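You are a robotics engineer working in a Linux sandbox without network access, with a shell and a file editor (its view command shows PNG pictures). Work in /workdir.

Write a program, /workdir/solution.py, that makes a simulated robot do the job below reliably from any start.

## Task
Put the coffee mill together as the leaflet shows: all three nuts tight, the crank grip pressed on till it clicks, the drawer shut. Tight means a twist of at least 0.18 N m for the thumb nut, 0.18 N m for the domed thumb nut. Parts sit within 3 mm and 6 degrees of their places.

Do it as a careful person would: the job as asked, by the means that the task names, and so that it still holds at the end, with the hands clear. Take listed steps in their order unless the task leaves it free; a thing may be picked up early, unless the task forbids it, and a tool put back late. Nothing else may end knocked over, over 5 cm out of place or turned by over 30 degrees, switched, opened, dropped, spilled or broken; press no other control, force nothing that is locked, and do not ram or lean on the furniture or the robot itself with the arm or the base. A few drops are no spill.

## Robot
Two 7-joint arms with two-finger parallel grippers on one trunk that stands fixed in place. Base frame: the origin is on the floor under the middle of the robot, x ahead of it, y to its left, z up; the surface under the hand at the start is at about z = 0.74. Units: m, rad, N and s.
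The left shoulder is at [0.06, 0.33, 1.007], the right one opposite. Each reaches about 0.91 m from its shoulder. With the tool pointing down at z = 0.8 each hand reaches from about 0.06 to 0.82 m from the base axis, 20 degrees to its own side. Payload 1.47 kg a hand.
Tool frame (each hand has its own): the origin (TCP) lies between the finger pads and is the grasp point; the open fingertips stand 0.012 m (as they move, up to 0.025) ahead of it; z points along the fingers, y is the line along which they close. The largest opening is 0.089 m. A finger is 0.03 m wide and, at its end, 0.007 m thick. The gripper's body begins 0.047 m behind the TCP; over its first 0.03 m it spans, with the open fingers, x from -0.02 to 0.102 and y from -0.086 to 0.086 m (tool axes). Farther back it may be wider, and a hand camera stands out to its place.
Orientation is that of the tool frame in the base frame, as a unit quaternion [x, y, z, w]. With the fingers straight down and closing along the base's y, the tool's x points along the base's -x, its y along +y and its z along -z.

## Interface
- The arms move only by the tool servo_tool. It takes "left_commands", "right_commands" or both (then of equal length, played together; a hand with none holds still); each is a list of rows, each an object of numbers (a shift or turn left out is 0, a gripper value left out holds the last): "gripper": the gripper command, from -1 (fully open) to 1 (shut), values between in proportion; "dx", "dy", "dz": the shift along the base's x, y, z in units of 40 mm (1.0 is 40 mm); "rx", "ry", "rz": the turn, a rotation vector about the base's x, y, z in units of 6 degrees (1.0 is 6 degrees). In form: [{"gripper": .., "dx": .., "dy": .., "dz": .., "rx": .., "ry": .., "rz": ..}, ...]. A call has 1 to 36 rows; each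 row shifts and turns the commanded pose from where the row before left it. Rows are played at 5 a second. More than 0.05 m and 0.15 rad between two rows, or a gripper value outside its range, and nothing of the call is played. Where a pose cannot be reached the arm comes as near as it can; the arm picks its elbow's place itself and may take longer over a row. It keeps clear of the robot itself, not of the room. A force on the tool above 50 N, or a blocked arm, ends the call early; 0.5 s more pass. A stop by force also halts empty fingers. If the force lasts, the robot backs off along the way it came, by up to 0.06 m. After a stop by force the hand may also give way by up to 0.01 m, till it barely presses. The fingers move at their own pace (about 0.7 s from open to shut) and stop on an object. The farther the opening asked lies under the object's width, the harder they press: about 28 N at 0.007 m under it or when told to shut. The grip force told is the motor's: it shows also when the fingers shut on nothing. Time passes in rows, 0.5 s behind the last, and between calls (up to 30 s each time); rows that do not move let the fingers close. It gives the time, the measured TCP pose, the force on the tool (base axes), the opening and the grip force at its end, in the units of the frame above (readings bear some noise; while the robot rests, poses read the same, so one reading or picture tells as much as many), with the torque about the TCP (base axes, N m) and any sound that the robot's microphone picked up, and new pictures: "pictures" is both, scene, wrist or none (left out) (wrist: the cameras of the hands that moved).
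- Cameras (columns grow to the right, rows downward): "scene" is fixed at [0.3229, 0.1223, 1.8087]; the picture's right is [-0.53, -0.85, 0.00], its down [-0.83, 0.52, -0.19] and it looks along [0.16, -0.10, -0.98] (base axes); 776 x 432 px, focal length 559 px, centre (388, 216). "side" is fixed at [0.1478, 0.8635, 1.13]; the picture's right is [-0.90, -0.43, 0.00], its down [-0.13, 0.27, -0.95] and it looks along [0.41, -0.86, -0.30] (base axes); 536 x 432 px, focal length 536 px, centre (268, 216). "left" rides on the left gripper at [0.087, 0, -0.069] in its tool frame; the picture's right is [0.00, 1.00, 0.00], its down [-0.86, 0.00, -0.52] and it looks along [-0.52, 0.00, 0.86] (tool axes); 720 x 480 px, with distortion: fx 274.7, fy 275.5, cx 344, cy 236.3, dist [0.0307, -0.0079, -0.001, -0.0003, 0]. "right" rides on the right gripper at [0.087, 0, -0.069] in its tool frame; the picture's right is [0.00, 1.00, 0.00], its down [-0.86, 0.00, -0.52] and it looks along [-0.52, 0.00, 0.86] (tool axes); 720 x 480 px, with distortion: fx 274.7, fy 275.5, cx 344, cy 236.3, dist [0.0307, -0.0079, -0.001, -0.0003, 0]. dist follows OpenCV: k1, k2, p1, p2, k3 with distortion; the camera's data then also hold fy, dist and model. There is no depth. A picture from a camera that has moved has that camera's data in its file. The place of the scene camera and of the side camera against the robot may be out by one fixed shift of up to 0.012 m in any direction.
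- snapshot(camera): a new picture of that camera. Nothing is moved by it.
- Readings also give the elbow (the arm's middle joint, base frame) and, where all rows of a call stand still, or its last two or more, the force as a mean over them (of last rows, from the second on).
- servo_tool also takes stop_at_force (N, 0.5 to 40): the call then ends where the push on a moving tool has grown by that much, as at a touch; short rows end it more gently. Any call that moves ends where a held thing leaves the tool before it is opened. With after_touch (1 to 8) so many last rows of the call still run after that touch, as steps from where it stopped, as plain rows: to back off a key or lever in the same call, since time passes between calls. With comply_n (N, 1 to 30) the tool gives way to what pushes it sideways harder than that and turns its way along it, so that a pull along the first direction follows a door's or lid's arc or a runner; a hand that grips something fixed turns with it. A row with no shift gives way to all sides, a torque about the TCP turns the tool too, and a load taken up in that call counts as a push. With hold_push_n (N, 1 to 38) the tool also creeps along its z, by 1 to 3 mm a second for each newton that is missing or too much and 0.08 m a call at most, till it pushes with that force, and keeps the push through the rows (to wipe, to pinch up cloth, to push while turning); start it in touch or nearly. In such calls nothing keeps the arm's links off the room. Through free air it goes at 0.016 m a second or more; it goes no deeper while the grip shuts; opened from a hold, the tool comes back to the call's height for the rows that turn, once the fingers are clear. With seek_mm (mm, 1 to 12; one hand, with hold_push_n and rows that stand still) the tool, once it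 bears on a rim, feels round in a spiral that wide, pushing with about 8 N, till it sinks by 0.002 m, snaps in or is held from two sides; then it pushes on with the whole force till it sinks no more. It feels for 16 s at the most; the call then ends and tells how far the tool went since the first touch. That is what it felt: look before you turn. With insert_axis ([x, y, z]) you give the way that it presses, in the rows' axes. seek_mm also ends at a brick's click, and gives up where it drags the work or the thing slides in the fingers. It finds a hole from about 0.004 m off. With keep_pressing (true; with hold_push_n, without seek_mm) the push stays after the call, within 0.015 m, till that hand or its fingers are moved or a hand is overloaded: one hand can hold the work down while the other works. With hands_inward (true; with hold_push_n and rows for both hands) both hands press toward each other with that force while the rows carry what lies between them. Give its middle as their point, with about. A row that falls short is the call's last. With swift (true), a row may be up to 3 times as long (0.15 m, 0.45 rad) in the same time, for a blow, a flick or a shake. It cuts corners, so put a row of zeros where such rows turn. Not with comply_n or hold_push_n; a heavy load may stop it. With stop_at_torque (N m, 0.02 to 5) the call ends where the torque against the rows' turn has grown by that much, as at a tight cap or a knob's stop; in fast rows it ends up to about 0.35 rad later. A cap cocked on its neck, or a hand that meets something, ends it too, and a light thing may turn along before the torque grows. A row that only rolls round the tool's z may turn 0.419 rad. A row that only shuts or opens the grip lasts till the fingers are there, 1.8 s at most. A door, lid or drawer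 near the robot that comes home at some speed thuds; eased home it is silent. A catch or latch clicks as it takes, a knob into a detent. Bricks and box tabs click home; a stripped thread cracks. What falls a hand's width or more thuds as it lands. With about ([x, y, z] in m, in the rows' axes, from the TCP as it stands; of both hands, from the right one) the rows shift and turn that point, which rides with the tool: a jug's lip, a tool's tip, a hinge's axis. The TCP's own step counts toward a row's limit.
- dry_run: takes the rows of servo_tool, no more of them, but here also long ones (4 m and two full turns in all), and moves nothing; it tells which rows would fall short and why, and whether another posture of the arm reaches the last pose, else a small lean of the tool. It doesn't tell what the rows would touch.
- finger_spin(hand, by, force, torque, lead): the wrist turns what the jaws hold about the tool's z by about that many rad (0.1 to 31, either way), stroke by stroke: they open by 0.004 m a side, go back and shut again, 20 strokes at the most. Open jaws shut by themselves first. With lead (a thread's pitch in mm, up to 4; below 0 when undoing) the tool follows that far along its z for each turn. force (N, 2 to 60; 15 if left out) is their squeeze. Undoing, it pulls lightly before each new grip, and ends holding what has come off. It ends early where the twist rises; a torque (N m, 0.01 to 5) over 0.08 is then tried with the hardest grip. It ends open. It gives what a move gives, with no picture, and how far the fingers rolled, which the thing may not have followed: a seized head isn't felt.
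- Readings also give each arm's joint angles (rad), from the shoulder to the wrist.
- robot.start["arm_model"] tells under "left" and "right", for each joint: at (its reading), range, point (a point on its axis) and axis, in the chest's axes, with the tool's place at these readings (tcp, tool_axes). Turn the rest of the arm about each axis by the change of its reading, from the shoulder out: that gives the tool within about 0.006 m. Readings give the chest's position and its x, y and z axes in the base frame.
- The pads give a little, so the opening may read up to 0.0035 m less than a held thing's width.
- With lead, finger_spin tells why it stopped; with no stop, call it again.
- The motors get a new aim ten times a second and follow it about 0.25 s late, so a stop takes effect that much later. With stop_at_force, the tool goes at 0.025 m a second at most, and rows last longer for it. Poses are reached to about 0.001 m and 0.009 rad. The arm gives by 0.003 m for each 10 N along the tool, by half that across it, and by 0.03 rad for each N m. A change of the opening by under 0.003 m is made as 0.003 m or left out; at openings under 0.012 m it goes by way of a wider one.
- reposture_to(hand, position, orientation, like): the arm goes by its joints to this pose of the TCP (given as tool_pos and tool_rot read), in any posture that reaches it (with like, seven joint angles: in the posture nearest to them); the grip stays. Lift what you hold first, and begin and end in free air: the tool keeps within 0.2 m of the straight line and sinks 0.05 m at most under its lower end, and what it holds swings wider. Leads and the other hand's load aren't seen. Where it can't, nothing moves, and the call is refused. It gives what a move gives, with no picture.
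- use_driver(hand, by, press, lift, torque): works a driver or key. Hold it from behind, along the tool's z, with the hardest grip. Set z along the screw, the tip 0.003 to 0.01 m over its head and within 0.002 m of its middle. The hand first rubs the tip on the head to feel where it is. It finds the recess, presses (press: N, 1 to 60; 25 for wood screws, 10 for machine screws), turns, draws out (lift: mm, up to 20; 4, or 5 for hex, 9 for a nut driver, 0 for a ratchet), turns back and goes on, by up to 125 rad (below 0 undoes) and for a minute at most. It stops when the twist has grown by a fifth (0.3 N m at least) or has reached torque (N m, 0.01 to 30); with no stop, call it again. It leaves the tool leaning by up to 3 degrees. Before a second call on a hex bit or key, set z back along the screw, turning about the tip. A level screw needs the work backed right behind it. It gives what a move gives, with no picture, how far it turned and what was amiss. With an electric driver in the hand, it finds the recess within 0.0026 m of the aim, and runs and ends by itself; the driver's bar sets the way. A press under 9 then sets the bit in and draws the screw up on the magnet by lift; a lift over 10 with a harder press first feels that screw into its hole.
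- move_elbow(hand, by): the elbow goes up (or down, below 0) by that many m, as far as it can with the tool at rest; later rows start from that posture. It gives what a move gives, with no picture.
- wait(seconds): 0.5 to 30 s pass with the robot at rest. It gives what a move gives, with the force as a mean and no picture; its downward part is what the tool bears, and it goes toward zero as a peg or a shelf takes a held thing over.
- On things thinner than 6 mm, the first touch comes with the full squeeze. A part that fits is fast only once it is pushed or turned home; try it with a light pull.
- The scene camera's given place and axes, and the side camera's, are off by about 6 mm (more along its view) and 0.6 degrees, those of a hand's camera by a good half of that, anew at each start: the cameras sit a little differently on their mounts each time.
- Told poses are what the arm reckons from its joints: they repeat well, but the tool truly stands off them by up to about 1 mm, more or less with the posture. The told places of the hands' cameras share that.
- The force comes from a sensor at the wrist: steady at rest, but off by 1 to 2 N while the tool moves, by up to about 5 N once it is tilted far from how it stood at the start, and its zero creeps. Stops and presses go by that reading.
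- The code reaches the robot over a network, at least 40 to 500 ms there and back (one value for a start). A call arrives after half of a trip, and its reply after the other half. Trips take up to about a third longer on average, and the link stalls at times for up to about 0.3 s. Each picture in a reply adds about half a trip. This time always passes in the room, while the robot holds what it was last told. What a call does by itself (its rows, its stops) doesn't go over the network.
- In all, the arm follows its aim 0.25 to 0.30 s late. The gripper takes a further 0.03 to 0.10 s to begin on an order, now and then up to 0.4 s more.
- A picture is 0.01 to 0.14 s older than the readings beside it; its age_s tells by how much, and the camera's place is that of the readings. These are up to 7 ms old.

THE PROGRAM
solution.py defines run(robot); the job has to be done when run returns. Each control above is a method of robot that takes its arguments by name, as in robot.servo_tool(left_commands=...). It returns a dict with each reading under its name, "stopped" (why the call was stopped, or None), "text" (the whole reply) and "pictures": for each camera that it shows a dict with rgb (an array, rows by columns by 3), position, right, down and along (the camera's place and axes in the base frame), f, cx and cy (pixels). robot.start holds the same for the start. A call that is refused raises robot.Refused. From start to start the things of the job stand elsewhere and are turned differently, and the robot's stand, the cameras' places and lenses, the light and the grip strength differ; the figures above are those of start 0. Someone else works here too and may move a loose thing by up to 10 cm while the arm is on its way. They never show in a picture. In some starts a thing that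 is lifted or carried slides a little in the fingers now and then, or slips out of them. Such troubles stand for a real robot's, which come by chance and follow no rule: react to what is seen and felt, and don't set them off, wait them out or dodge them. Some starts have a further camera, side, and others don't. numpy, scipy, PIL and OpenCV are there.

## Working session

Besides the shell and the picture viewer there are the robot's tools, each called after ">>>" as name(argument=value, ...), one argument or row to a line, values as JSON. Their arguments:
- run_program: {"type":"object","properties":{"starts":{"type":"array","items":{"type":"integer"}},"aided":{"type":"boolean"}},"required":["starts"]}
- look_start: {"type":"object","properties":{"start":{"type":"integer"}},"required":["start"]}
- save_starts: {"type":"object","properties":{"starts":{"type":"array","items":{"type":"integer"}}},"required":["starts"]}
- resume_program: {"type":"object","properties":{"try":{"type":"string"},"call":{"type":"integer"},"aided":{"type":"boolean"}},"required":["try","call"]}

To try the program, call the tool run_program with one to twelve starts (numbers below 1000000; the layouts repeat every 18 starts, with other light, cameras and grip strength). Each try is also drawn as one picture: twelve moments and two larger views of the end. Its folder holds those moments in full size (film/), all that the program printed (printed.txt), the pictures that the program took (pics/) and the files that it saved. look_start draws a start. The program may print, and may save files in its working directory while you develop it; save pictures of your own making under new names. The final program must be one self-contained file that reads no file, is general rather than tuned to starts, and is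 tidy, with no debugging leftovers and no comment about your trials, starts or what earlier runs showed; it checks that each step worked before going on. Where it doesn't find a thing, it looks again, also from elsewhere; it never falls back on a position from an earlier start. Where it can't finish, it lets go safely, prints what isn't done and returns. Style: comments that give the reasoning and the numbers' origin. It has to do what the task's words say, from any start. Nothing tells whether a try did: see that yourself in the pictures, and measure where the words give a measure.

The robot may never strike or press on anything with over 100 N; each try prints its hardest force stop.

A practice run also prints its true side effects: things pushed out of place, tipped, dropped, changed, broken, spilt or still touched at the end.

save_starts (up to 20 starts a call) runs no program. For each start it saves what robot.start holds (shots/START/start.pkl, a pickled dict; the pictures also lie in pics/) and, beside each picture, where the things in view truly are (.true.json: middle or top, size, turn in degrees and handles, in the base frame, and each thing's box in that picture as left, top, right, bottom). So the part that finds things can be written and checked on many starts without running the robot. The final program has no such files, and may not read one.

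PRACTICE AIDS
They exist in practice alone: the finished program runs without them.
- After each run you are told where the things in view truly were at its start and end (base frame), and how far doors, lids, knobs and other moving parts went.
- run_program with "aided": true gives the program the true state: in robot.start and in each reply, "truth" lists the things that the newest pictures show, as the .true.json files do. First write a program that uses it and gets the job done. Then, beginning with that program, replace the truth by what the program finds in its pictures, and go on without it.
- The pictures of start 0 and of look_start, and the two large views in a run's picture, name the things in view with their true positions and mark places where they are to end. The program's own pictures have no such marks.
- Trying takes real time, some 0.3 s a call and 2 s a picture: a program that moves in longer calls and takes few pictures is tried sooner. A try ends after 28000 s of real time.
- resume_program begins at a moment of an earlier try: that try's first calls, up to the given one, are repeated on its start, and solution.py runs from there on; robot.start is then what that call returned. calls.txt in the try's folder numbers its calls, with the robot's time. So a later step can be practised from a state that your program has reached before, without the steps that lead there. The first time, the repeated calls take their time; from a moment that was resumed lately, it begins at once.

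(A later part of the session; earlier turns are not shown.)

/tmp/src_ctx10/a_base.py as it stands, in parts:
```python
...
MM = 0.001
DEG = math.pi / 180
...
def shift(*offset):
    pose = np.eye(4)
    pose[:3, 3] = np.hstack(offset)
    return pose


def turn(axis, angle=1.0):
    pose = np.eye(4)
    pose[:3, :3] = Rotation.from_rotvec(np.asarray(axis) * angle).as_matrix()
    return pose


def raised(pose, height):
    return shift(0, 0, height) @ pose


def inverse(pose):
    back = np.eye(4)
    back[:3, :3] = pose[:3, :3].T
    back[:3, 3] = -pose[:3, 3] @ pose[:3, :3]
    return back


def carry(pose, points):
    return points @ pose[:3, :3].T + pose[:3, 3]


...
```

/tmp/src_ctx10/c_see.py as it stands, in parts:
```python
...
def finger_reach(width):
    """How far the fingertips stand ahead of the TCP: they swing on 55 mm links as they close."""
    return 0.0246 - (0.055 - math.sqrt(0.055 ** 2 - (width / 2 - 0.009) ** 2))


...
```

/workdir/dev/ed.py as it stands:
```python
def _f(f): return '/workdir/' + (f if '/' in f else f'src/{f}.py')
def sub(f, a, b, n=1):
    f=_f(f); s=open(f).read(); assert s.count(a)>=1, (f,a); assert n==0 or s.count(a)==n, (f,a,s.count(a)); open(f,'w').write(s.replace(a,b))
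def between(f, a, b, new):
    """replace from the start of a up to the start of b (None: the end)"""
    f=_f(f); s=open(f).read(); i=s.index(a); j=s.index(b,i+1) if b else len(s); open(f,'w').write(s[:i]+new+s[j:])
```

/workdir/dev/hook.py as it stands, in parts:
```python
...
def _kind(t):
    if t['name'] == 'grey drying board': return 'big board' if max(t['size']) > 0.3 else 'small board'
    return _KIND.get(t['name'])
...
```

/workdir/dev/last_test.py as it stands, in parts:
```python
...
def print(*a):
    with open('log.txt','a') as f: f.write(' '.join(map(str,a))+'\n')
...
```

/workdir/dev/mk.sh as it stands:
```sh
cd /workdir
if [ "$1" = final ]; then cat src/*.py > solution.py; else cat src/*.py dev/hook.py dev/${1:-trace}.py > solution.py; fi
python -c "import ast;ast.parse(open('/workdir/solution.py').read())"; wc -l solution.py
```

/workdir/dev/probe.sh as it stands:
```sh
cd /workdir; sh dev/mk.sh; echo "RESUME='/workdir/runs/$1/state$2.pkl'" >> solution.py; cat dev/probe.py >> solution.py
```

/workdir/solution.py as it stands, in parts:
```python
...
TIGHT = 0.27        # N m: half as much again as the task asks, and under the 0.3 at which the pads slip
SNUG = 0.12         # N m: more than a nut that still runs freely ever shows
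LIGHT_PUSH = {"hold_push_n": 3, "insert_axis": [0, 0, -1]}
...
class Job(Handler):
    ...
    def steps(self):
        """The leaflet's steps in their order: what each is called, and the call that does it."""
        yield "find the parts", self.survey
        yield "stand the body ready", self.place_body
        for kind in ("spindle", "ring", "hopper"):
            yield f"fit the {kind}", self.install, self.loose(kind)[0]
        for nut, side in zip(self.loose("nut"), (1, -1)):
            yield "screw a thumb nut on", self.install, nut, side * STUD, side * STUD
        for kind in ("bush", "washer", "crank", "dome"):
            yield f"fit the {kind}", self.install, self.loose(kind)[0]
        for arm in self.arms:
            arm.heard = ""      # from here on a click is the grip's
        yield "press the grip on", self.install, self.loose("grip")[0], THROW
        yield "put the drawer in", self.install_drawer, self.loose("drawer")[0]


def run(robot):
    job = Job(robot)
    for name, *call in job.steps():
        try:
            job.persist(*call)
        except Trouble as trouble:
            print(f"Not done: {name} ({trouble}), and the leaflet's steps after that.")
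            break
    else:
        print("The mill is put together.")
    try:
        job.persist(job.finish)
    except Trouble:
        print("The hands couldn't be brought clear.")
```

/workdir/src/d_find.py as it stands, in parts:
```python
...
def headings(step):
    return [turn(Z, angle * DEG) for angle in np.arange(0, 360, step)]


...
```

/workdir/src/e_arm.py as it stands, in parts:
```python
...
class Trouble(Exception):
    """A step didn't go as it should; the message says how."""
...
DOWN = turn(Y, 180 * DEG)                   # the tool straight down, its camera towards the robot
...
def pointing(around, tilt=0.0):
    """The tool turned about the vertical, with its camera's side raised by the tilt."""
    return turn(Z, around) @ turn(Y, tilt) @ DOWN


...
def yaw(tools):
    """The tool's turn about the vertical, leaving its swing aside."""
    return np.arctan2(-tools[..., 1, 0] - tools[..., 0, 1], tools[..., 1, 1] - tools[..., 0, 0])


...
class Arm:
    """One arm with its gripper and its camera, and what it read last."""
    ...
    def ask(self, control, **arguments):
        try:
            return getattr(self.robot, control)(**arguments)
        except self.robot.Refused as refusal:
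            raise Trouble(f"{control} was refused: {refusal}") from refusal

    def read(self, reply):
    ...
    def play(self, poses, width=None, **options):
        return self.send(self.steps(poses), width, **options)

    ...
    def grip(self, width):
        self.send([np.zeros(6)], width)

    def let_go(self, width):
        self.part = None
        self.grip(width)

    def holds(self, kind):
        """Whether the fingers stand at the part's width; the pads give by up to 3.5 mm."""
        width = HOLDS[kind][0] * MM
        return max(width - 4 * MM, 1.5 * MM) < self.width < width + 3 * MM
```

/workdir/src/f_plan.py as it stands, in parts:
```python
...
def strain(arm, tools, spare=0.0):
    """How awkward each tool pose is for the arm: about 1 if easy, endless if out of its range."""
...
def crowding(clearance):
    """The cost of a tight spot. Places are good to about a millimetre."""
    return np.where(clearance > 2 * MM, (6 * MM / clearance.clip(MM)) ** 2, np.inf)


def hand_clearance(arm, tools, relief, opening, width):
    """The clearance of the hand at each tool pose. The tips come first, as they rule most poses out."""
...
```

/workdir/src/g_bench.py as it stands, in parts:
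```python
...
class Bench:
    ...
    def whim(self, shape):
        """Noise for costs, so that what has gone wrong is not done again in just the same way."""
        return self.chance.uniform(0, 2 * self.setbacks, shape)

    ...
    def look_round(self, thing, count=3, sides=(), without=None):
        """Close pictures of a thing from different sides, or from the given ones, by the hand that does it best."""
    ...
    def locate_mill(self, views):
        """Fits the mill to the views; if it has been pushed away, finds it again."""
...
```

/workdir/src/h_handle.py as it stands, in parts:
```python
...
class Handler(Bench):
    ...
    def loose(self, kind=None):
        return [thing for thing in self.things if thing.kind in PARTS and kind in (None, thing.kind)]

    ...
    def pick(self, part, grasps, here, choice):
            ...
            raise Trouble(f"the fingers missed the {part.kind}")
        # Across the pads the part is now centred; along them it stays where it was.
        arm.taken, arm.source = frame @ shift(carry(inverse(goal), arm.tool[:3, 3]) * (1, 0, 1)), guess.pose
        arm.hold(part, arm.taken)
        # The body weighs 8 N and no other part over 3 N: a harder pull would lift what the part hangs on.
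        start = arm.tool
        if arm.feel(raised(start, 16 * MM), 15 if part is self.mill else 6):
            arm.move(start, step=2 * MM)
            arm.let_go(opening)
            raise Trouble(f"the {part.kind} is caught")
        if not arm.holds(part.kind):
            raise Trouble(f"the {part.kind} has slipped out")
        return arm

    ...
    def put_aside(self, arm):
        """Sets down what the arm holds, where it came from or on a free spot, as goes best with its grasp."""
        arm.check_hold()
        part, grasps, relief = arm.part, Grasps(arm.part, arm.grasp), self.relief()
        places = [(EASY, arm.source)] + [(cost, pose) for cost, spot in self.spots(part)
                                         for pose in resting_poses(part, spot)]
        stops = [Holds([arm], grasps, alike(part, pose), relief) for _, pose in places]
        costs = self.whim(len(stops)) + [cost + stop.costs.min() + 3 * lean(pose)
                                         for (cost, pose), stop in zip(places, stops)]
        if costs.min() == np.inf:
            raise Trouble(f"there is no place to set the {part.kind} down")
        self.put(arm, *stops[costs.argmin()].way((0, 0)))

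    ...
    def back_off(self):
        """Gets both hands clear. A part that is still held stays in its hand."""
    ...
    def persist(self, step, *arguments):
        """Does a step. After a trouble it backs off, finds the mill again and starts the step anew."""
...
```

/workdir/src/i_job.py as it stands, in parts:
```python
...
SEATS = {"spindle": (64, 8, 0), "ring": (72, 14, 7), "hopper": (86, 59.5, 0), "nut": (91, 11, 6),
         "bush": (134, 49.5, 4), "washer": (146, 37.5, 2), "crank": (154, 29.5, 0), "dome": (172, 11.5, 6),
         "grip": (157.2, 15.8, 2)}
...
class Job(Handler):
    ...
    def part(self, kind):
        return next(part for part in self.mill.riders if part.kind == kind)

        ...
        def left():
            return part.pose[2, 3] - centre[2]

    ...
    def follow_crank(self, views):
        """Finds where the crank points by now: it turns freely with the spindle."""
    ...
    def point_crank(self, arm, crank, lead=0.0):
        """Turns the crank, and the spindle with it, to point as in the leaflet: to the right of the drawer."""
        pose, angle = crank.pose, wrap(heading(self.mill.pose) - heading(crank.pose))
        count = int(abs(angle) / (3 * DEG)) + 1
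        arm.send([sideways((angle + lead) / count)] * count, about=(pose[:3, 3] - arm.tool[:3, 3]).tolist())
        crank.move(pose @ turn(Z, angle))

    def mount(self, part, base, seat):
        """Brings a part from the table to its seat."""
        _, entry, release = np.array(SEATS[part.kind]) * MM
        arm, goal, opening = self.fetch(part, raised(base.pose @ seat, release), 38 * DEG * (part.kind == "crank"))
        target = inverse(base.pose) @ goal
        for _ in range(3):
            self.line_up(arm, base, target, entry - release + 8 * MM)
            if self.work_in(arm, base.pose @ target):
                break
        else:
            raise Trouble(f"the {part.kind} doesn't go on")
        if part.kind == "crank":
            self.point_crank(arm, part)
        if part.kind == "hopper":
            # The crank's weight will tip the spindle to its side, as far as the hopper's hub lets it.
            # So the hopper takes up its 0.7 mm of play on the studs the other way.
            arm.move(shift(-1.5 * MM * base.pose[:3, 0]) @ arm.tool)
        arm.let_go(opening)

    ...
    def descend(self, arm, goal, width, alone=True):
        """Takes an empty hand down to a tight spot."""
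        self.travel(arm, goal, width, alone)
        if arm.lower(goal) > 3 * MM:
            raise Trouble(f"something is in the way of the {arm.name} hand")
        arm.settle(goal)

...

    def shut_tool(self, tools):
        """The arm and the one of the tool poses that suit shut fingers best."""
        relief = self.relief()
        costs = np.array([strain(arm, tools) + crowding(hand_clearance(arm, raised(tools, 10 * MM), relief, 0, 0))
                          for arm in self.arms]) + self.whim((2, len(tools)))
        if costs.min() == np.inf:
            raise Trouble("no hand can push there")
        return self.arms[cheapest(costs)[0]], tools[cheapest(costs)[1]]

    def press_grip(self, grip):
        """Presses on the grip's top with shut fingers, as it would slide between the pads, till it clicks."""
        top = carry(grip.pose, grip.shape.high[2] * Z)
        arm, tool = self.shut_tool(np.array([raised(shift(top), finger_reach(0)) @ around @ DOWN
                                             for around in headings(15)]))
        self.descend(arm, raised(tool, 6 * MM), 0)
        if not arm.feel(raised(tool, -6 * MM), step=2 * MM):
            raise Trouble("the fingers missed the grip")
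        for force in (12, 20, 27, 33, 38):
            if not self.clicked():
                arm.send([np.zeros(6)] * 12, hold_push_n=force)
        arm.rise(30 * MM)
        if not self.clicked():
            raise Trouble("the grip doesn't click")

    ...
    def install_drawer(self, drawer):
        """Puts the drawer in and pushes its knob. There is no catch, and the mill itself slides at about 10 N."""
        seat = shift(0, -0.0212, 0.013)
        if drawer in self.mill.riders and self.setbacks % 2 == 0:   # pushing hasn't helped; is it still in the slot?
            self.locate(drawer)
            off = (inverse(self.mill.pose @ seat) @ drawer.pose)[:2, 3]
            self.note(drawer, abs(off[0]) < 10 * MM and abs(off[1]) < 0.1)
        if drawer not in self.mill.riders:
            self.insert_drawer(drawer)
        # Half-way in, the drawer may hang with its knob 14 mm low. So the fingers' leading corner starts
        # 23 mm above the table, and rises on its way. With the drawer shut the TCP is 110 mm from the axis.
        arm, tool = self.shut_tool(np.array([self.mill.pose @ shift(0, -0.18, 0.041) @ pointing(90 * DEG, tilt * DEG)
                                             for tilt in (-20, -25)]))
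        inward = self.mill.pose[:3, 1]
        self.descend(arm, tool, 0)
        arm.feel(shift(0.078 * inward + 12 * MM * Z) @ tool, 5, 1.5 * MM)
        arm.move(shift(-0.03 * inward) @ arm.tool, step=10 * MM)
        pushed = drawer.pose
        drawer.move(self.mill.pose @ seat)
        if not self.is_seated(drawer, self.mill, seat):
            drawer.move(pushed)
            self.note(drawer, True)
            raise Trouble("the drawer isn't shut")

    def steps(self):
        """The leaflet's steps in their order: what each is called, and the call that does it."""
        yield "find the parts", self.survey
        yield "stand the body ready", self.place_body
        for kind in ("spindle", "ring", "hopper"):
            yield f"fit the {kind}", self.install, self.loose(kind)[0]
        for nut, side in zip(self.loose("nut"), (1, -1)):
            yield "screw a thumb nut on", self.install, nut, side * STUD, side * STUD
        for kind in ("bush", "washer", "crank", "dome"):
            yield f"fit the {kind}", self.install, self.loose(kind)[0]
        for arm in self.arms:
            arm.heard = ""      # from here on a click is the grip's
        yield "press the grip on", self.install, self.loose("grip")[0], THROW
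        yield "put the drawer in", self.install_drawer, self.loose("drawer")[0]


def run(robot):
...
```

View /workdir/view/m1.png

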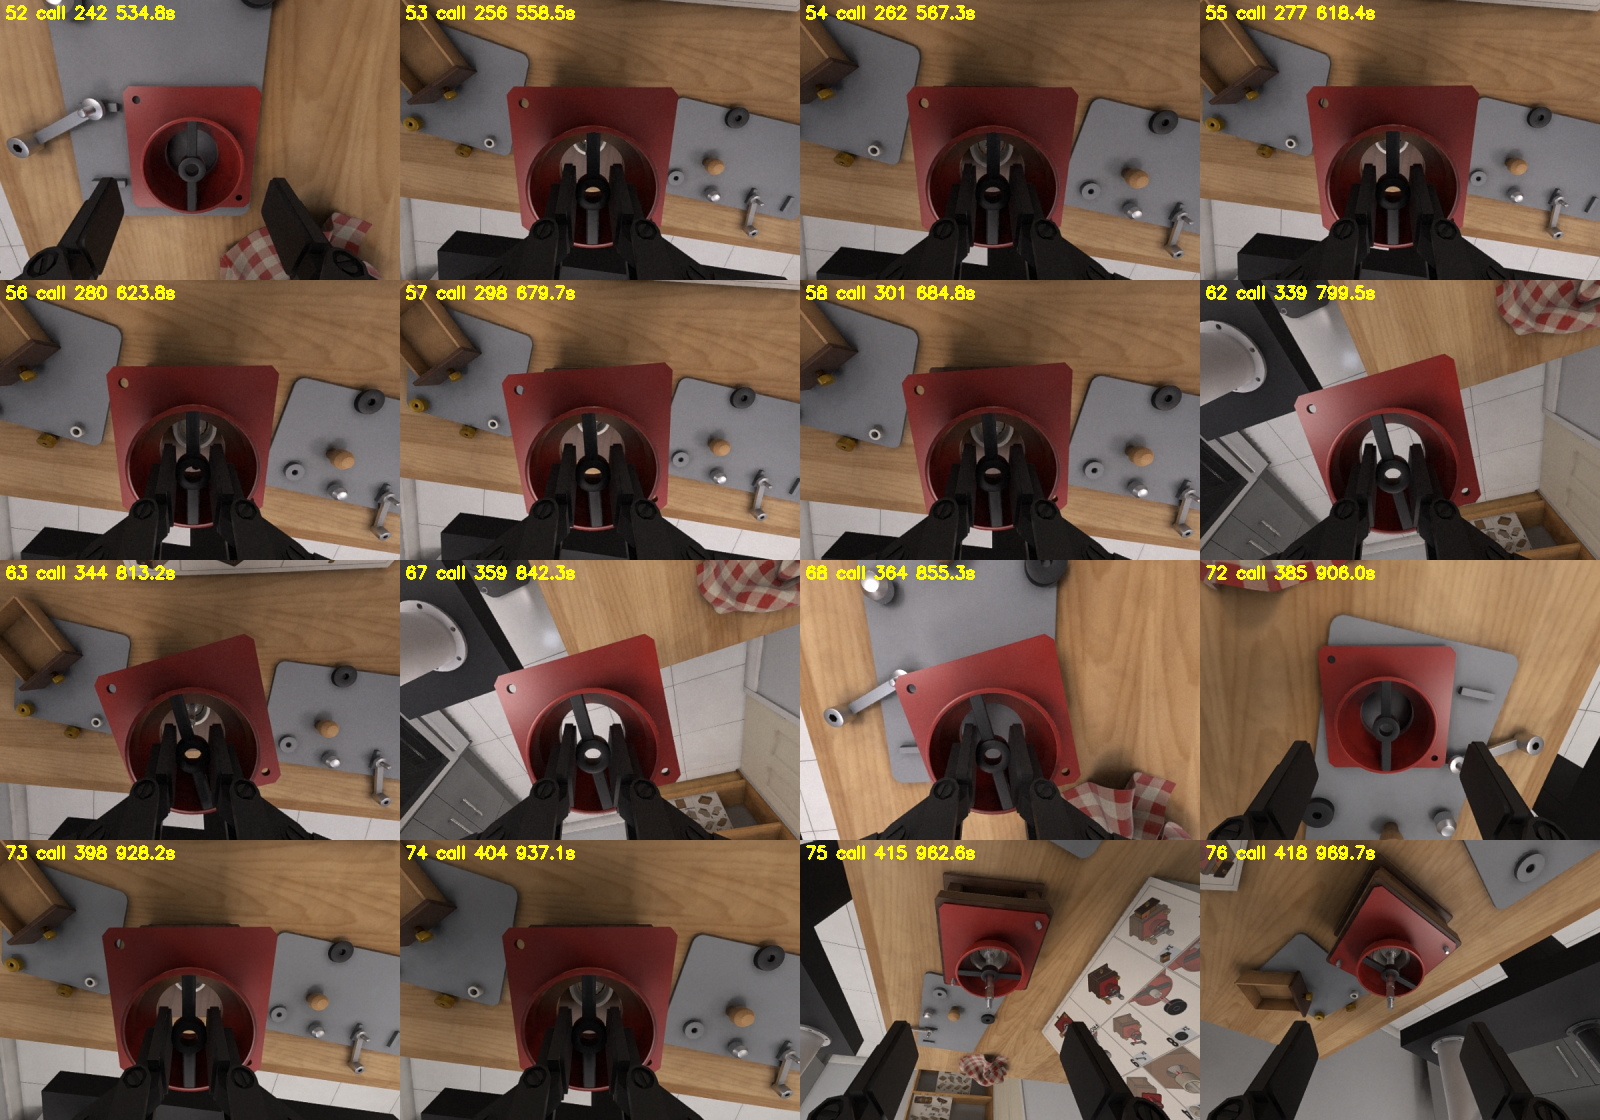

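View /workdir/view/m.png

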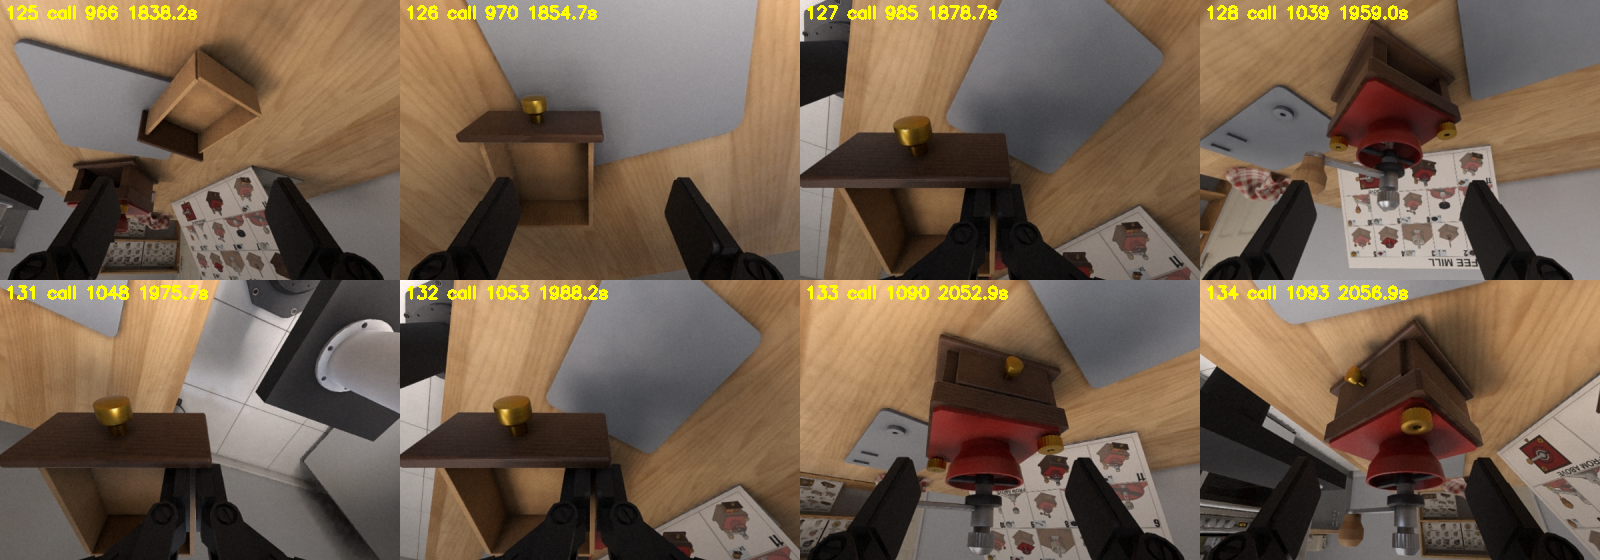

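```bash
cd /workdir; cat > /tmp/e.py <<'EOF'
exec(open('/workdir/dev/ed.py').read())
between('i_job','''        if part.kind == "hopper":
            # The crank's weight''','''        arm.let_go(opening)

    def install(''','')
between('i_job','    def shut_tool(self, tools):','''        if costs.min() == np.inf:
            raise Trouble("no hand can push there")''','''    def handiest(self, tools, opening=0):
        """The arm and the one of the tool poses that suit it best, with the fingers shut or at an opening."""
        relief, above = self.relief(), raised(tools, 10 * MM)
        costs = np.array([strain(arm, tools) + crowding(hand_clearance(arm, above, relief, opening, opening))
                          for arm in self.arms]) + self.whim((2, len(tools)))
''')
sub('i_job','''        arm, tool = self.shut_tool(np.array([raised(shift(top), finger_reach(0)) @ around @ DOWN
                                             for around in headings(15)]))''','''        arm, tool = self.handiest(np.array([raised(shift(top), finger_reach(0)) @ around @ DOWN
                                            for around in headings(15)]))''')
sub('i_job','''        arm, tool = self.shut_tool(np.array([self.mill.pose @ shift(0, -0.18, 0.041) @ pointing(90 * DEG, tilt * DEG)
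                                             for tilt in (-20, -25)]))''','''        arm, tool = self.handiest(np.array([self.mill.pose @ shift(0, -0.18, 0.041) @ pointing(90 * DEG, tilt * DEG)
                                            for tilt in (-20, -25)]))''')
sub('i_job','''    def steps(self):
''','''    def right_spindle(self):
        """Pressing the grip tips the spindle towards it within its play. A pinch on the domed nut stands it up."""
        self.follow_crank(self.locate_mill(self.look_round(self.mill)))
        # It takes 2 mm beyond the axis to slide the spindle's foot back across its bearing.
        knurl = self.mill.pose @ shift(-2 * MM, 0, (SEATS["dome"][0] + 7) * MM + finger_reach(0.025))
        arm, tool = self.handiest(np.array([knurl @ pointing(side * 90 * DEG) for side in (-1, 1)]), 0.042)
        self.descend(arm, tool, 0.042)
        arm.grip(0)
        if not arm.holds("dome"):
            raise Trouble("the fingers missed the dome")
        self.point_crank(arm, self.part("crank"))
        arm.grip(0.042)

    def steps(self):
''')
sub('i_job','''self.install_drawer, self.loose("drawer")[0]
''','''self.install_drawer, self.loose("drawer")[0]
        yield "stand the spindle upright", self.right_spindle
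''')
EOF
python /tmp/e.py; awk 'length>120{print FILENAME": "FNR": "length}' src/*.py; grep -n -A28 "RESUME" dev/hook.py | cut -c1-200 | head -70; grep STEP runs/035_start77/log.txt runs/035_start86/log.txt runs/035_start81/log.txt runs/035_start78/log.txt | grep "STEP 12"; grep -n shut_tool dev/*.py
```

```text
runs/035_start77/log.txt:[1267 2162s] STEP 12 put the drawer in cpu 406
runs/035_start86/log.txt:[890 1539s] STEP 12 put the drawer in cpu 253
runs/035_start81/log.txt:[1043 2117s] STEP 12 put the drawer in cpu 262
runs/035_start78/log.txt:[1060 1855s] STEP 12 put the drawer in cpu 309
```

```bash
cd /workdir; grep -n -B3 -A25 "RESUME" dev/trace.py | cut -c1-200 | head -70; tail -2 runs/035_start86/calls.txt runs/035_start77/calls.txt runs/035_start81/calls.txt
```

```text
1:RESUME = None
2-def _wrap(cls, name, after=None, before=None):
3-    f = getattr(cls, name)
4-    def g(*a, **k):
5-        if before: before(*a, **k)
6-        try: r = f(*a, **k)
7-        except Trouble as e:
8-            if not hasattr(e, 'seen'): e.seen = 1; log('TROUBLE in', name, e)
9-            raise
10-        if after: after(r, *a, **k)
11-        return r
12-    setattr(cls, name, g)
13-def _label(name):
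14-    def f(s, *a, **k): _STATE['label'] = (name, next((x.kind for x in a if isinstance(x, Thing)), None))
15-    return f
16-def _mm(v): return np.round(np.array(v) * 1000, 1)
17-def _desc(arm, t): return f"{arm.name[0]} t{np.degrees(norm(swing(t))):.0f} s{Posture(arm.shoulder,t).spin/DEG:.0f}"
18-_search = search
19-def search(thing, place, views, known, tries=4, hunches=()):
20-    r = _search(thing, place, views, known, tries, hunches)
21-    if tries > 4: log('  close', thing.kind, f'{r[0]:.2f}', verr(r[1]))
22-    return r
23-_fit_held = fit_held
24-def fit_held(part, taken, last, view):
25-    r = _fit_held(part, taken, last, view); d = difference(inverse(r[1]), inverse(taken)); _STATE['held'] = f'held {r[0]:.2f} {_mm(d[:3])} {np.round(d[3:]/DEG,1)}'
26-    return r
--
75-    pickle.dump(dict(k=k, things=[th(t) for t in job.things], riders=[th(t) for t in job.mill.riders], eyes=[a.eye.__dict__ for a in job.arms], bare=job.bare, top=job.top, near=job.near), open(f'st
76-def run(robot):
77-    job = Job(_Spy(robot)); first = 0; steps = job.steps()
78:    if RESUME:
79:        D = pickle.load(open(RESUME, 'rb')); first = D['k']; mk = lambda l: [Thing(k, job.shapes[k], p) for k, p in l]
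80-        riders = mk(D['riders']); job.things = riders + mk(D['things']); job.mill = [t for t in job.things if t.kind == 'body'][0]; job.bare, job.top, job.near = D['bare'], D['top'], D.get('near', 
81-        for a, e in zip(job.arms, D['eyes']): a.eye.__dict__.update(e)
82-        job.views = [job.left.look()]; job.reserved = job.mill.pose
83-    if 'probe' in globals():
84-        for x in riders: job.note(x, True)
85-        return probe(job)
86-    for k, (name, *call) in enumerate(steps):
87-        if k < first:
88-            for x in call:
89-                if any(x is r for r in riders): job.note(x, True)
90-            continue
91-        if k: _save(job, k)
92-        log('STEP', k, name, 'cpu', round(time.process_time() - _T0))
93-        if k > globals().get('LAST', 99): break
94-        try: job.persist(*call)
95-        except Trouble as e: log('GAVE UP', e); print('gave up', name); break
96-        except Exception: log(traceback.format_exc()); raise
97-    else: print('done')
98-    try: job.persist(job.finish)
99-    except Trouble as e: log('not clear', e)
100-    log('END cpu', round(time.process_time() - _T0))tail: option used in invalid context -- 2
```

```bash
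cd /workdir; for r in 86 77 81; do tail -n 1 runs/035_start$r/calls.txt; done; cat > dev/probe.py <<'EOF'
def probe(job):
    def report(tag):
        T = {_kind(t): t for t in _STATE['truth']}; b = T['body']; B = turn(Z, b['yaw'] * DEG)[:2, :2]
        log(tag, b['centre'], b['yaw'], *[f"{k} {np.round((np.array(T[k]['centre'][:2]) - b['centre'][:2]) @ B * 1000, 1)} z{T[k]['centre'][2]} t{T[k]['tilt']} y{T[k]['yaw']}" for k in ('hopper', 'spindle', 'washer', 'dome', 'grip', 'crank', 'drawer') if k in T])
    job.look_round(job.mill, 1); report('before')
    old = Arm.send
    def send(arm, steps, width=None, **o):
        r = old(arm, steps, width, **o)
        log('  s', arm.name, len(steps), ','.join(o), _mm(carry(inverse(job.mill.pose), arm.tool[:3, 3])), f'yaw {yaw(arm.tool)/DEG:.0f}', 'F', arm.force, 'T', arm.torque, f'w {arm.width*1000:.1f}')
        return r
    Arm.send = send
    job.persist(job.right_spindle)
    Arm.send = old
    job.back_off(); job.look_round(job.mill, 1); report('after')
    job.left.ask('wait', seconds=20); job.look_round(job.mill, 1); report('later'); job.back_off()
EOF
sh dev/probe.sh 035_start86 12
```

```text
971 1672.8 s servo_tool
1356 2311.9 s servo_tool
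1214 2411.7 s servo_tool
2261 solution.py
```

>>> resume_program(
  try="035_start86",
  call=971,
  aided=true,
)

```text
start 86: the program ran to its end; ended at 1751 s after 40 calls; force stops 0; side effects: none; picture: runs/038_start86/film.png
truly, at the start (base frame, m): coffee mill body middle [0.635, 0.095, 0.791], turned -80.0 degrees; burr spindle middle [0.485, -0.065, 0.809], turned -90.0 degrees; ring burr middle [0.585, -0.06, 0.76], turned -90.0 degrees; red hopper middle [0.568, -0.275, 0.772], turned -90.0 degrees; white bush middle [0.512, 0.378, 0.754], turned -91.0 degrees; thrust washer middle [0.59, -0.145, 0.752], turned -90.0 degrees; crank middle [0.634, -0.152, 0.758], turned -141.0 degrees; grounds drawer middle [0.615, 0.406, 0.772], turned 96.0 degrees; thumb nut middle [0.561, 0.317, 0.756], turned -168.0 degrees; thumb nut middle [0.627, 0.225, 0.752], turned 173.0 degrees; domed thumb nut middle [0.433, -0.132, 0.752], turned -92.0 degrees; crank grip middle [0.506, -0.172, 0.765], turned -108.0 degrees; grey drying board middle [0.559, 0.344, 0.744], turned -93.0 degrees; grey drying board middle [0.54, -0.185, 0.748], turned -90.0 degrees
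truly, at the end (base frame, m): coffee mill body middle [0.479, 0.104, 0.791], turned -172.0 degrees; burr spindle middle [0.478, 0.104, 0.864], turned -60.0 degrees; ring burr middle [0.478, 0.104, 0.824], turned 91.0 degrees; red hopper middle [0.478, 0.104, 0.85], turned -172.0 degrees; white bush middle [0.478, 0.104, 0.88], turned -124.0 degrees; thrust washer middle [0.478, 0.104, 0.89], turned 11.0 degrees; crank middle [0.436, 0.097, 0.903], turned -171.0 degrees; grounds drawer middle [0.477, 0.125, 0.777], turned -172.0 degrees; thumb nut middle [0.435, 0.045, 0.839], turned 135.0 degrees; thumb nut middle [0.523, 0.163, 0.839], turned 147.0 degrees; domed thumb nut middle [0.477, 0.104, 0.923], turned -43.0 degrees; crank grip middle [0.393, 0.091, 0.915], turned -89.0 degrees; grey drying board middle [0.559, 0.344, 0.744], turned -93.0 degrees; grey drying board middle [0.54, -0.185, 0.748], turned -90.0 degrees
```

```bash
cd /workdir; cut -c1-420 runs/038_start86/log.txt; cat runs/038_start86/printed.txt
```

```text
[4 1682s] before [0.479, 0.104, 0.791] -172.0 hopper [ 1.  -0.1] z0.85 t0 y-172.0 spindle [ 1.  -0.1] z0.864 t2 y-60.0 washer [ 1.  -0.1] z0.89 t0 y10.0 dome [ 3.  -0.4] z0.923 t2 y-43.0 grip [87.   0.9] z0.914 t2 y-89.0 crank [44.5  0.8] z0.903 t2 y-171.0 drawer [ -0.9 -21.1] z0.777 t0 y-172.0
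[6 1686s]   s left 16  [ 36.4 -96.  189.1] yaw -60 F [0.1 0.2 0. ] T [-0.02  0.   -0.01] w 88.9
[9 1690s]   s left 16  [-83.1 -61.3 189. ] yaw -135 F [ 0.   0.1 -0.1] T [-0.01  0.    0.  ] w 88.9
[12 1691s]   s left 2  [-83.  -60.5 230. ] yaw -135 F [ 0.1  0.  -0.5] T [-0.02  0.04 -0.01] w 88.9
[13 1698s]   s left 29  [ 40.5  93.4 189.3] yaw 75 F [ 0.3 -0.2 -0.4] T [0.05 0.02 0.02] w 88.9
[14 1698s]   crank at 0.6 err [-0.3  0.1  0.9] lean 2/2 yaw -0.5
[16 1702s]   s left 2  [ 39.4  94.  234.7] yaw 75 F [ 0.4 -0.1 -0.8] T [0.07 0.03 0.03] w 88.9
[17 1705s]   s left 9  [ -2.4   0.1 227.3] yaw 98 F [ 0.4  0.1 -0.1] T [-0.01  0.04  0.  ] w 42.0
[18 1705s]   s left 1  [ -2.   -0.  227.3] yaw 98 F [ 0.2  0.2 -0.1] T [-0.02  0.02  0.  ] w 42.0
[19 1707s]   s left 5 stop_at_force [ -2.    0.7 203.5] yaw 98 F [ 0.4 -0.1 -0.1] T [0.01 0.04 0.01] w 42.0
[20 1708s]   s left 1  [ -1.8  -0.4 203.1] yaw 98 F [ 0.4  0.2 -0.5] T [-0.03  0.06  0.  ] w 42.0
[21 1709s]   s left 1  [ -1.8  -0.3 203. ] yaw 98 F [ 0.4 -0.3 -0.3] T [0.05 0.06 0.  ] w 42.0
[22 1710s]   s left 1  [ -1.1   0.2 203.3] yaw 98 F [-2.  -0.6 -0.2] T [-0.05  0.12 -0.01] w 24.4
[23 1711s]   s left 1 about [ -1.3   0.2 203.3] yaw 97 F [-3.1  0.2  0.3] T [-0.04  0.08  0.02] w 24.4
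[24 1712s]   s left 1  [ -2.2  -0.4 203.8] yaw 97 F [ 0.2  0.1 -0.4] T [-0.01  0.02  0.  ] w 41.6
[32 1723s] after [0.479, 0.104, 0.791] -172.0 hopper [ 1.  -0.1] z0.85 t0 y-172.0 spindle [ 1.  -0.1] z0.864 t1 y-60.0 washer [ 1.  -0.1] z0.89 t0 y11.0 dome [ 2.  -0.3] z0.923 t1 y-43.0 grip [87.   0.9] z0.915 t1 y-89.0 crank [43.6  0.9] z0.903 t1 y-171.0 drawer [ -0.9 -21.1] z0.777 t0 y-172.0
[36 1745s] later [0.479, 0.104, 0.791] -172.0 hopper [ 1.  -0.1] z0.85 t0 y-172.0 spindle [ 1.  -0.1] z0.864 t1 y-60.0 washer [ 1.  -0.1] z0.89 t0 y11.0 dome [ 2.  -0.3] z0.923 t1 y-43.0 grip [87.   0.9] z0.915 t1 y-89.0 crank [43.6  0.9] z0.903 t1 y-171.0 drawer [ -0.9 -21.1] z0.777 t0 y-172.0
```

```bash
cd /workdir; cat > /tmp/e.py <<'EOF'
exec(open('/workdir/dev/ed.py').read())
sub('i_job',"# N m: more than a nut that still runs freely ever shows","# N m: above the drag of a nut that still runs freely")
sub('i_job',"        # It takes 2 mm beyond the axis to slide the spindle's foot back across its bearing.\n",
 "        # It has 0.8 mm of play in the hopper's hub and 1 mm at its foot, so the pinch is 2 mm beyond the axis.\n")
sub('i_job','raise Trouble("no hand can push there")','raise Trouble("no hand has room there")')
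sub('i_job','''        """The leaflet's steps in their order: what each is called, and the call that does it."""''',
 '''        """The steps in the leaflet's order: what each is called, and the call that does it."""''')
sub('i_job','''            print(f"Not done: {name} ({trouble}), and the leaflet's steps after that.")''','''            print(f"Not done: {name} ({trouble}), and any step after that.")''')
EOF
python /tmp/e.py; sh dev/mk.sh final; cp solution.py /tmp/final_v3.py; awk 'length>120{print FILENAME": "FNR": "length}' solution.py; grep -n -E "open\(|pickle|truth|import os|RESUME|log\(" solution.py | grep -v "\.log(" ; python - <<'EOF'
import ast,re
s=open('/workdir/solution.py').read(); t=ast.parse(s)
names={n.name for n in ast.walk(t) if isinstance(n,(ast.FunctionDef,ast.ClassDef))}|{x.id for n in t.body if isinstance(n,ast.Assign) for g in n.targets for x in ast.walk(g) if isinstance(x,ast.Name)}
print('used once only:',[n for n in names if len(re.findall(r'\b'+n+r'\b',s))<2])
EOF
grep -n "#" solution.py | sed 's/^[0-9]*: *//; s/.*# /# /' | grep -i -E "run|tri(al|ed)|start|earlier|found that|observ|showed" ; tail -55 solution.py
```

```text
2119 solution.py
used once only: []
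# A leaning part shows more edges and tends to score higher, so the standing one is always tried too.
# From robot.start["arm_model"]: the two long links, the angle between the forearm's link and its
# The shoulder can wind up bit by bit towards joint 1's end at 3.05 rad; from home it starts afresh.
# N m: above the drag of a nut that still runs freely
# Each stroke starts at the same place, so the mill slides onto the hand's axis and stays there.
# Half-way in, the drawer may hang with its knob 14 mm low. So the fingers' leading corner starts
        inward = self.mill.pose[:3, 1]
        self.descend(arm, tool, 0)
        arm.feel(shift(0.078 * inward + 12 * MM * Z) @ tool, 5, 1.5 * MM)
        arm.move(shift(-0.03 * inward) @ arm.tool, step=10 * MM)
        pushed = drawer.pose
        drawer.move(self.mill.pose @ seat)
        if not self.is_seated(drawer, self.mill, seat):
            drawer.move(pushed)
            self.note(drawer, True)
            raise Trouble("the drawer isn't shut")

    def right_spindle(self):
        """Pressing the grip tips the spindle towards it within its play. A pinch on the domed nut stands it up."""
        self.follow_crank(self.locate_mill(self.look_round(self.mill)))
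        # It has 0.8 mm of play in the hopper's hub and 1 mm at its foot, so the pinch is 2 mm beyond the axis.
        knurl = self.mill.pose @ shift(-2 * MM, 0, (SEATS["dome"][0] + 7) * MM + finger_reach(0.025))
        arm, tool = self.handiest(np.array([knurl @ pointing(side * 90 * DEG) for side in (-1, 1)]), 0.042)
        self.descend(arm, tool, 0.042)
        arm.grip(0)
        if not arm.holds("dome"):
            raise Trouble("the fingers missed the dome")
        self.point_crank(arm, self.part("crank"))
        arm.grip(0.042)

    def steps(self):
        """The steps in the leaflet's order: what each is called, and the call that does it."""
        yield "find the parts", self.survey
        yield "stand the body ready", self.place_body
        for kind in ("spindle", "ring", "hopper"):
            yield f"fit the {kind}", self.install, self.loose(kind)[0]
        for nut, side in zip(self.loose("nut"), (1, -1)):
            yield "screw a thumb nut on", self.install, nut, side * STUD, side * STUD
        for kind in ("bush", "washer", "crank", "dome"):
            yield f"fit the {kind}", self.install, self.loose(kind)[0]
        for arm in self.arms:
            arm.heard = ""      # from here on a click is the grip's
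        yield "press the grip on", self.install, self.loose("grip")[0], THROW
        yield "put the drawer in", self.install_drawer, self.loose("drawer")[0]
        yield "stand the spindle upright", self.right_spindle


def run(robot):
    job = Job(robot)
    for name, *call in job.steps():
        try:
            job.persist(*call)
        except Trouble as trouble:
            print(f"Not done: {name} ({trouble}), and any step after that.")
            break
    else:
        print("The mill is put together.")
    try:
        job.persist(job.finish)
    except Trouble:
        print("The hands couldn't be brought clear.")
```

>>> run_program(
  starts=[92,95,96,99,107],
)

```text
start 92: the program ran to its end; ended at 1892 s after 1119 calls; force stops 0; side effects: none; picture: runs/039_start92/film.png
truly, at the start (base frame, m): coffee mill body middle [0.66, 0.114, 0.791], turned 108.0 degrees; burr spindle middle [0.546, -0.011, 0.8], turned 163.0 degrees; ring burr middle [0.695, -0.031, 0.76], turned 13.0 degrees; red hopper middle [0.683, -0.284, 0.772], turned -91.0 degrees; white bush middle [0.747, 0.336, 0.754], turned -97.0 degrees; thrust washer middle [0.742, -0.146, 0.752], turned 116.0 degrees; crank middle [0.549, -0.136, 0.754], turned 95.0 degrees; grounds drawer middle [0.601, 0.403, 0.772], turned 104.0 degrees; thumb nut middle [0.75, 0.378, 0.756], turned 80.0 degrees; thumb nut middle [0.609, 0.301, 0.756], turned 164.0 degrees; domed thumb nut middle [0.523, -0.258, 0.751], turned -114.0 degrees; crank grip middle [0.655, -0.172, 0.765], turned 170.0 degrees; grey drying board middle [0.656, -0.193, 0.748], turned -91.0 degrees
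truly, at the end (base frame, m): coffee mill body middle [0.54, 0.141, 0.791], turned 180.0 degrees; burr spindle middle [0.539, 0.141, 0.864], turned 173.0 degrees; ring burr middle [0.54, 0.142, 0.824], turned -33.0 degrees; red hopper middle [0.54, 0.141, 0.85], turned 180.0 degrees; white bush middle [0.54, 0.141, 0.88], turned -108.0 degrees; thrust washer middle [0.54, 0.141, 0.89], turned 151.0 degrees; crank middle [0.497, 0.14, 0.903], turned -179.0 degrees; grounds drawer middle [0.54, 0.163, 0.777], turned 180.0 degrees; thumb nut middle [0.488, 0.09, 0.839], turned 20.0 degrees; thumb nut middle [0.592, 0.193, 0.839], turned -125.0 degrees; domed thumb nut middle [0.539, 0.141, 0.923], turned 136.0 degrees; crank grip middle [0.454, 0.139, 0.915], turned -148.0 degrees
Trouble: the nut is no longer where it was
The mill is put together.

start 95: the program ran to its end; ended at 1941 s after 979 calls; force stops 0; side effects: none; picture: runs/039_start95/film.png
truly, at the start (base frame, m): coffee mill body middle [0.633, 0.224, 0.791], turned 47.0 degrees; burr spindle middle [0.464, 0.092, 0.8], turned -126.0 degrees; ring burr middle [0.658, 0.07, 0.756], turned 158.0 degrees; red hopper middle [0.589, -0.174, 0.772], turned -86.0 degrees; white bush middle [0.468, 0.368, 0.75], turned 59.0 degrees; thrust washer middle [0.556, 0.002, 0.752], turned 9.0 degrees; crank middle [0.5, -0.172, 0.764], turned -86.0 degrees; grounds drawer middle [0.521, 0.496, 0.772], turned -109.0 degrees; thumb nut middle [0.638, 0.528, 0.756], turned -110.0 degrees; thumb nut middle [0.682, 0.385, 0.752], turned -95.0 degrees; domed thumb nut middle [0.451, -0.143, 0.752], turned 176.0 degrees; crank grip middle [0.478, -0.036, 0.765], turned 28.0 degrees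; grey drying board middle [0.554, -0.086, 0.748], turned -86.0 degrees
truly, at the end (base frame, m): coffee mill body middle [0.541, 0.2, 0.791], turned -150.0 degrees; burr spindle middle [0.541, 0.2, 0.864], turned -160.0 degrees; ring burr middle [0.541, 0.2, 0.824], turned -58.0 degrees; red hopper middle [0.541, 0.2, 0.85], turned -150.0 degrees; white bush middle [0.541, 0.2, 0.88], turned 27.0 degrees; thrust washer middle [0.541, 0.2, 0.89], turned 18.0 degrees; crank middle [0.504, 0.179, 0.903], turned -151.0 degrees; grounds drawer middle [0.53, 0.218, 0.777], turned -150.0 degrees; thumb nut middle [0.522, 0.129, 0.839], turned 118.0 degrees; thumb nut middle [0.56, 0.271, 0.839], turned 127.0 degrees; domed thumb nut middle [0.541, 0.2, 0.923], turned 171.0 degrees; crank grip middle [0.466, 0.158, 0.916], turned 68.0 degrees; grey drying board middle [0.572, 0.453, 0.744], turned -91.0 degrees
The mill is put together.

start 96: the program ran to its end; ended at 2072 s after 1003 calls; force stops 0; side effects: none; picture: runs/039_start96/film.png
truly, at the start (base frame, m): coffee mill body middle [0.718, 0.201, 0.791], turned 15.0 degrees; burr spindle middle [0.608, 0.126, 0.754], turned 132.0 degrees; ring burr middle [0.753, 0.027, 0.757], turned -159.0 degrees; red hopper middle [0.668, -0.175, 0.772], turned -90.0 degrees; white bush middle [0.55, 0.438, 0.749], turned -93.0 degrees; thrust washer middle [0.653, -0.054, 0.752], turned 87.0 degrees; crank middle [0.519, -0.043, 0.754], turned 119.0 degrees; grounds drawer middle [0.744, 0.53, 0.772], turned -131.0 degrees; thumb nut middle [0.583, 0.374, 0.756], turned 20.0 degrees; thumb nut middle [0.691, 0.405, 0.756], turned -177.0 degrees; domed thumb nut middle [0.552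, -0.143, 0.759], turned 25.0 degrees; crank grip middle [0.752, -0.063, 0.757], turned 164.0 degrees
truly, at the end (base frame, m): coffee mill body middle [0.544, 0.174, 0.791], turned -172.0 degrees; burr spindle middle [0.544, 0.175, 0.864], turned -120.0 degrees; ring burr middle [0.544, 0.175, 0.824], turned 25.0 degrees; red hopper middle [0.545, 0.175, 0.85], turned -172.0 degrees; white bush middle [0.545, 0.175, 0.88], turned -126.0 degrees; thrust washer middle [0.545, 0.175, 0.89], turned 113.0 degrees; crank middle [0.502, 0.168, 0.903], turned -171.0 degrees; grounds drawer middle [0.541, 0.196, 0.777], turned -172.0 degrees; thumb nut middle [0.5, 0.116, 0.839], turned -151.0 degrees; thumb nut middle [0.589, 0.233, 0.839], turned 166.0 degrees; domed thumb nut middle [0.544, 0.175, 0.923], turned -23.0 degrees; crank grip middle [0.46, 0.162, 0.916], turned -161.0 degrees; grey drying board middle [0.663, 0.442, 0.744], turned -88.0 degrees
The mill is put together.

start 99: the program ran to its end; ended at 1794 s after 1051 calls; force stops 0; side effects: none; picture: runs/039_start99/film.png
truly, at the start (base frame, m): coffee mill body middle [0.547, 0.199, 0.791], turned -89.0 degrees; burr spindle middle [0.389, 0.068, 0.8], turned 18.0 degrees; ring burr middle [0.612, 0.048, 0.758], turned 160.0 degrees; red hopper middle [0.536, -0.174, 0.772], turned -90.0 degrees; white bush middle [0.493, 0.329, 0.749], turned -11.0 degrees; thrust washer middle [0.493, -0.077, 0.752], turned 87.0 degrees; crank middle [0.497, 0.017, 0.757], turned 95.0 degrees; grounds drawer middle [0.624, 0.527, 0.772], turned -151.0 degrees; thumb nut middle [0.631, 0.344, 0.751], turned 76.0 degrees; thumb nut middle [0.577, 0.404, 0.756], turned 111.0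 degrees; domed thumb nut middle [0.37, -0.055, 0.751], turned -135.0 degrees; crank grip middle [0.594, -0.071, 0.765], turned -7.0 degrees; grey drying board middle [0.508, -0.084, 0.748], turned -90.0 degrees; grey drying board middle [0.535, 0.445, 0.744], turned -94.0 degrees; coffee mill leaflet middle [0.835, 0.111, 0.873], turned -103.0 degrees; red napkin middle [0.658, -0.372, 0.761], its own corners [[0.663, -0.352, 0.741], [0.754, -0.396, 0.742], [0.721, -0.29, 0.741], [0.557, -0.334, 0.741]], 33% lying open
truly, at the end (base frame, m): coffee mill body middle [0.505, 0.195, 0.791], turned -173.0 degrees; burr spindle middle [0.505, 0.195, 0.864], turned -2.0 degrees; ring burr middle [0.505, 0.195, 0.824], turned -78.0 degrees; red hopper middle [0.505, 0.195, 0.85], turned 7.0 degrees; white bush middle [0.505, 0.195, 0.88], turned 149.0 degrees; thrust washer middle [0.505, 0.195, 0.89], turned 179.0 degrees; crank middle [0.463, 0.19, 0.903], turned -173.0 degrees; grounds drawer middle [0.503, 0.217, 0.777], turned -173.0 degrees; thumb nut middle [0.55, 0.253, 0.839], turned -43.0 degrees; thumb nut middle [0.46, 0.137, 0.839], turned 27.0 degrees; domed thumb nut middle [0.505, 0.195, 0.923], turned 7.0 degrees; crank grip middle [0.42, 0.185, 0.916], turned 47.0 degrees; grey drying board middle [0.535, 0.445, 0.744], turned -94.0 degrees; red napkin middle [0.658, -0.372, 0.761], its own corners [[0.663, -0.352, 0.741], [0.754, -0.396, 0.742], [0.721, -0.29, 0.741], [0.557, -0.334, 0.741]], 33% lying open
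The mill is put together.

start 107: the program ran to its end; ended at 1925 s after 1096 calls; force stops 0; side effects: none; picture: runs/039_start107/film.png
truly, at the start (base frame, m): coffee mill body middle [0.666, 0.217, 0.791], turned 23.0 degrees; burr spindle middle [0.485, 0.035, 0.809], turned -90.0 degrees; ring burr middle [0.596, 0.066, 0.76], turned 46.0 degrees; red hopper middle [0.568, -0.175, 0.772], turned -90.0 degrees; white bush middle [0.677, 0.415, 0.75], turned 102.0 degrees; thrust washer middle [0.595, -0.068, 0.752], turned -69.0 degrees; crank middle [0.423, -0.131, 0.749], turned -89.0 degrees; grounds drawer middle [0.527, 0.549, 0.771], turned -89.0 degrees; thumb nut middle [0.508, 0.436, 0.756], turned -172.0 degrees; thumb nut middle [0.691, 0.356, 0.752], turned -87.0 degrees; domed thumb nut middle [0.469, -0.053, 0.759], turned -160.0 degrees; crank grip middle [0.535, -0.045, 0.765], turned -90.0 degrees; grey drying board middle [0.574, 0.438, 0.744], turned -89.0 degrees; grey drying board middle [0.54, -0.085, 0.748], turned -90.0 degrees
truly, at the end (base frame, m): coffee mill body middle [0.497, 0.192, 0.791], turned -162.0 degrees; burr spindle middle [0.496, 0.192, 0.864], turned -111.0 degrees; ring burr middle [0.497, 0.193, 0.824], turned 108.0 degrees; red hopper middle [0.497, 0.193, 0.85], turned -162.0 degrees; white bush middle [0.497, 0.192, 0.88], turned 72.0 degrees; thrust washer middle [0.497, 0.192, 0.89], turned 52.0 degrees; crank middle [0.456, 0.179, 0.903], turned -162.0 degrees; grounds drawer middle [0.491, 0.212, 0.777], turned -162.0 degrees; thumb nut middle [0.464, 0.126, 0.839], turned 10.0 degrees; thumb nut middle [0.53, 0.257, 0.839], turned 101.0 degrees; domed thumb nut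 middle [0.496, 0.192, 0.923], turned -159.0 degrees; crank grip middle [0.415, 0.166, 0.916], turned -89.0 degrees; grey drying board middle [0.574, 0.438, 0.744], turned -89.0 degrees
Trouble: stopped in row 7 (left hand): the held thing left the tool; the commanded pose is now the measured one
The mill is put together.
```

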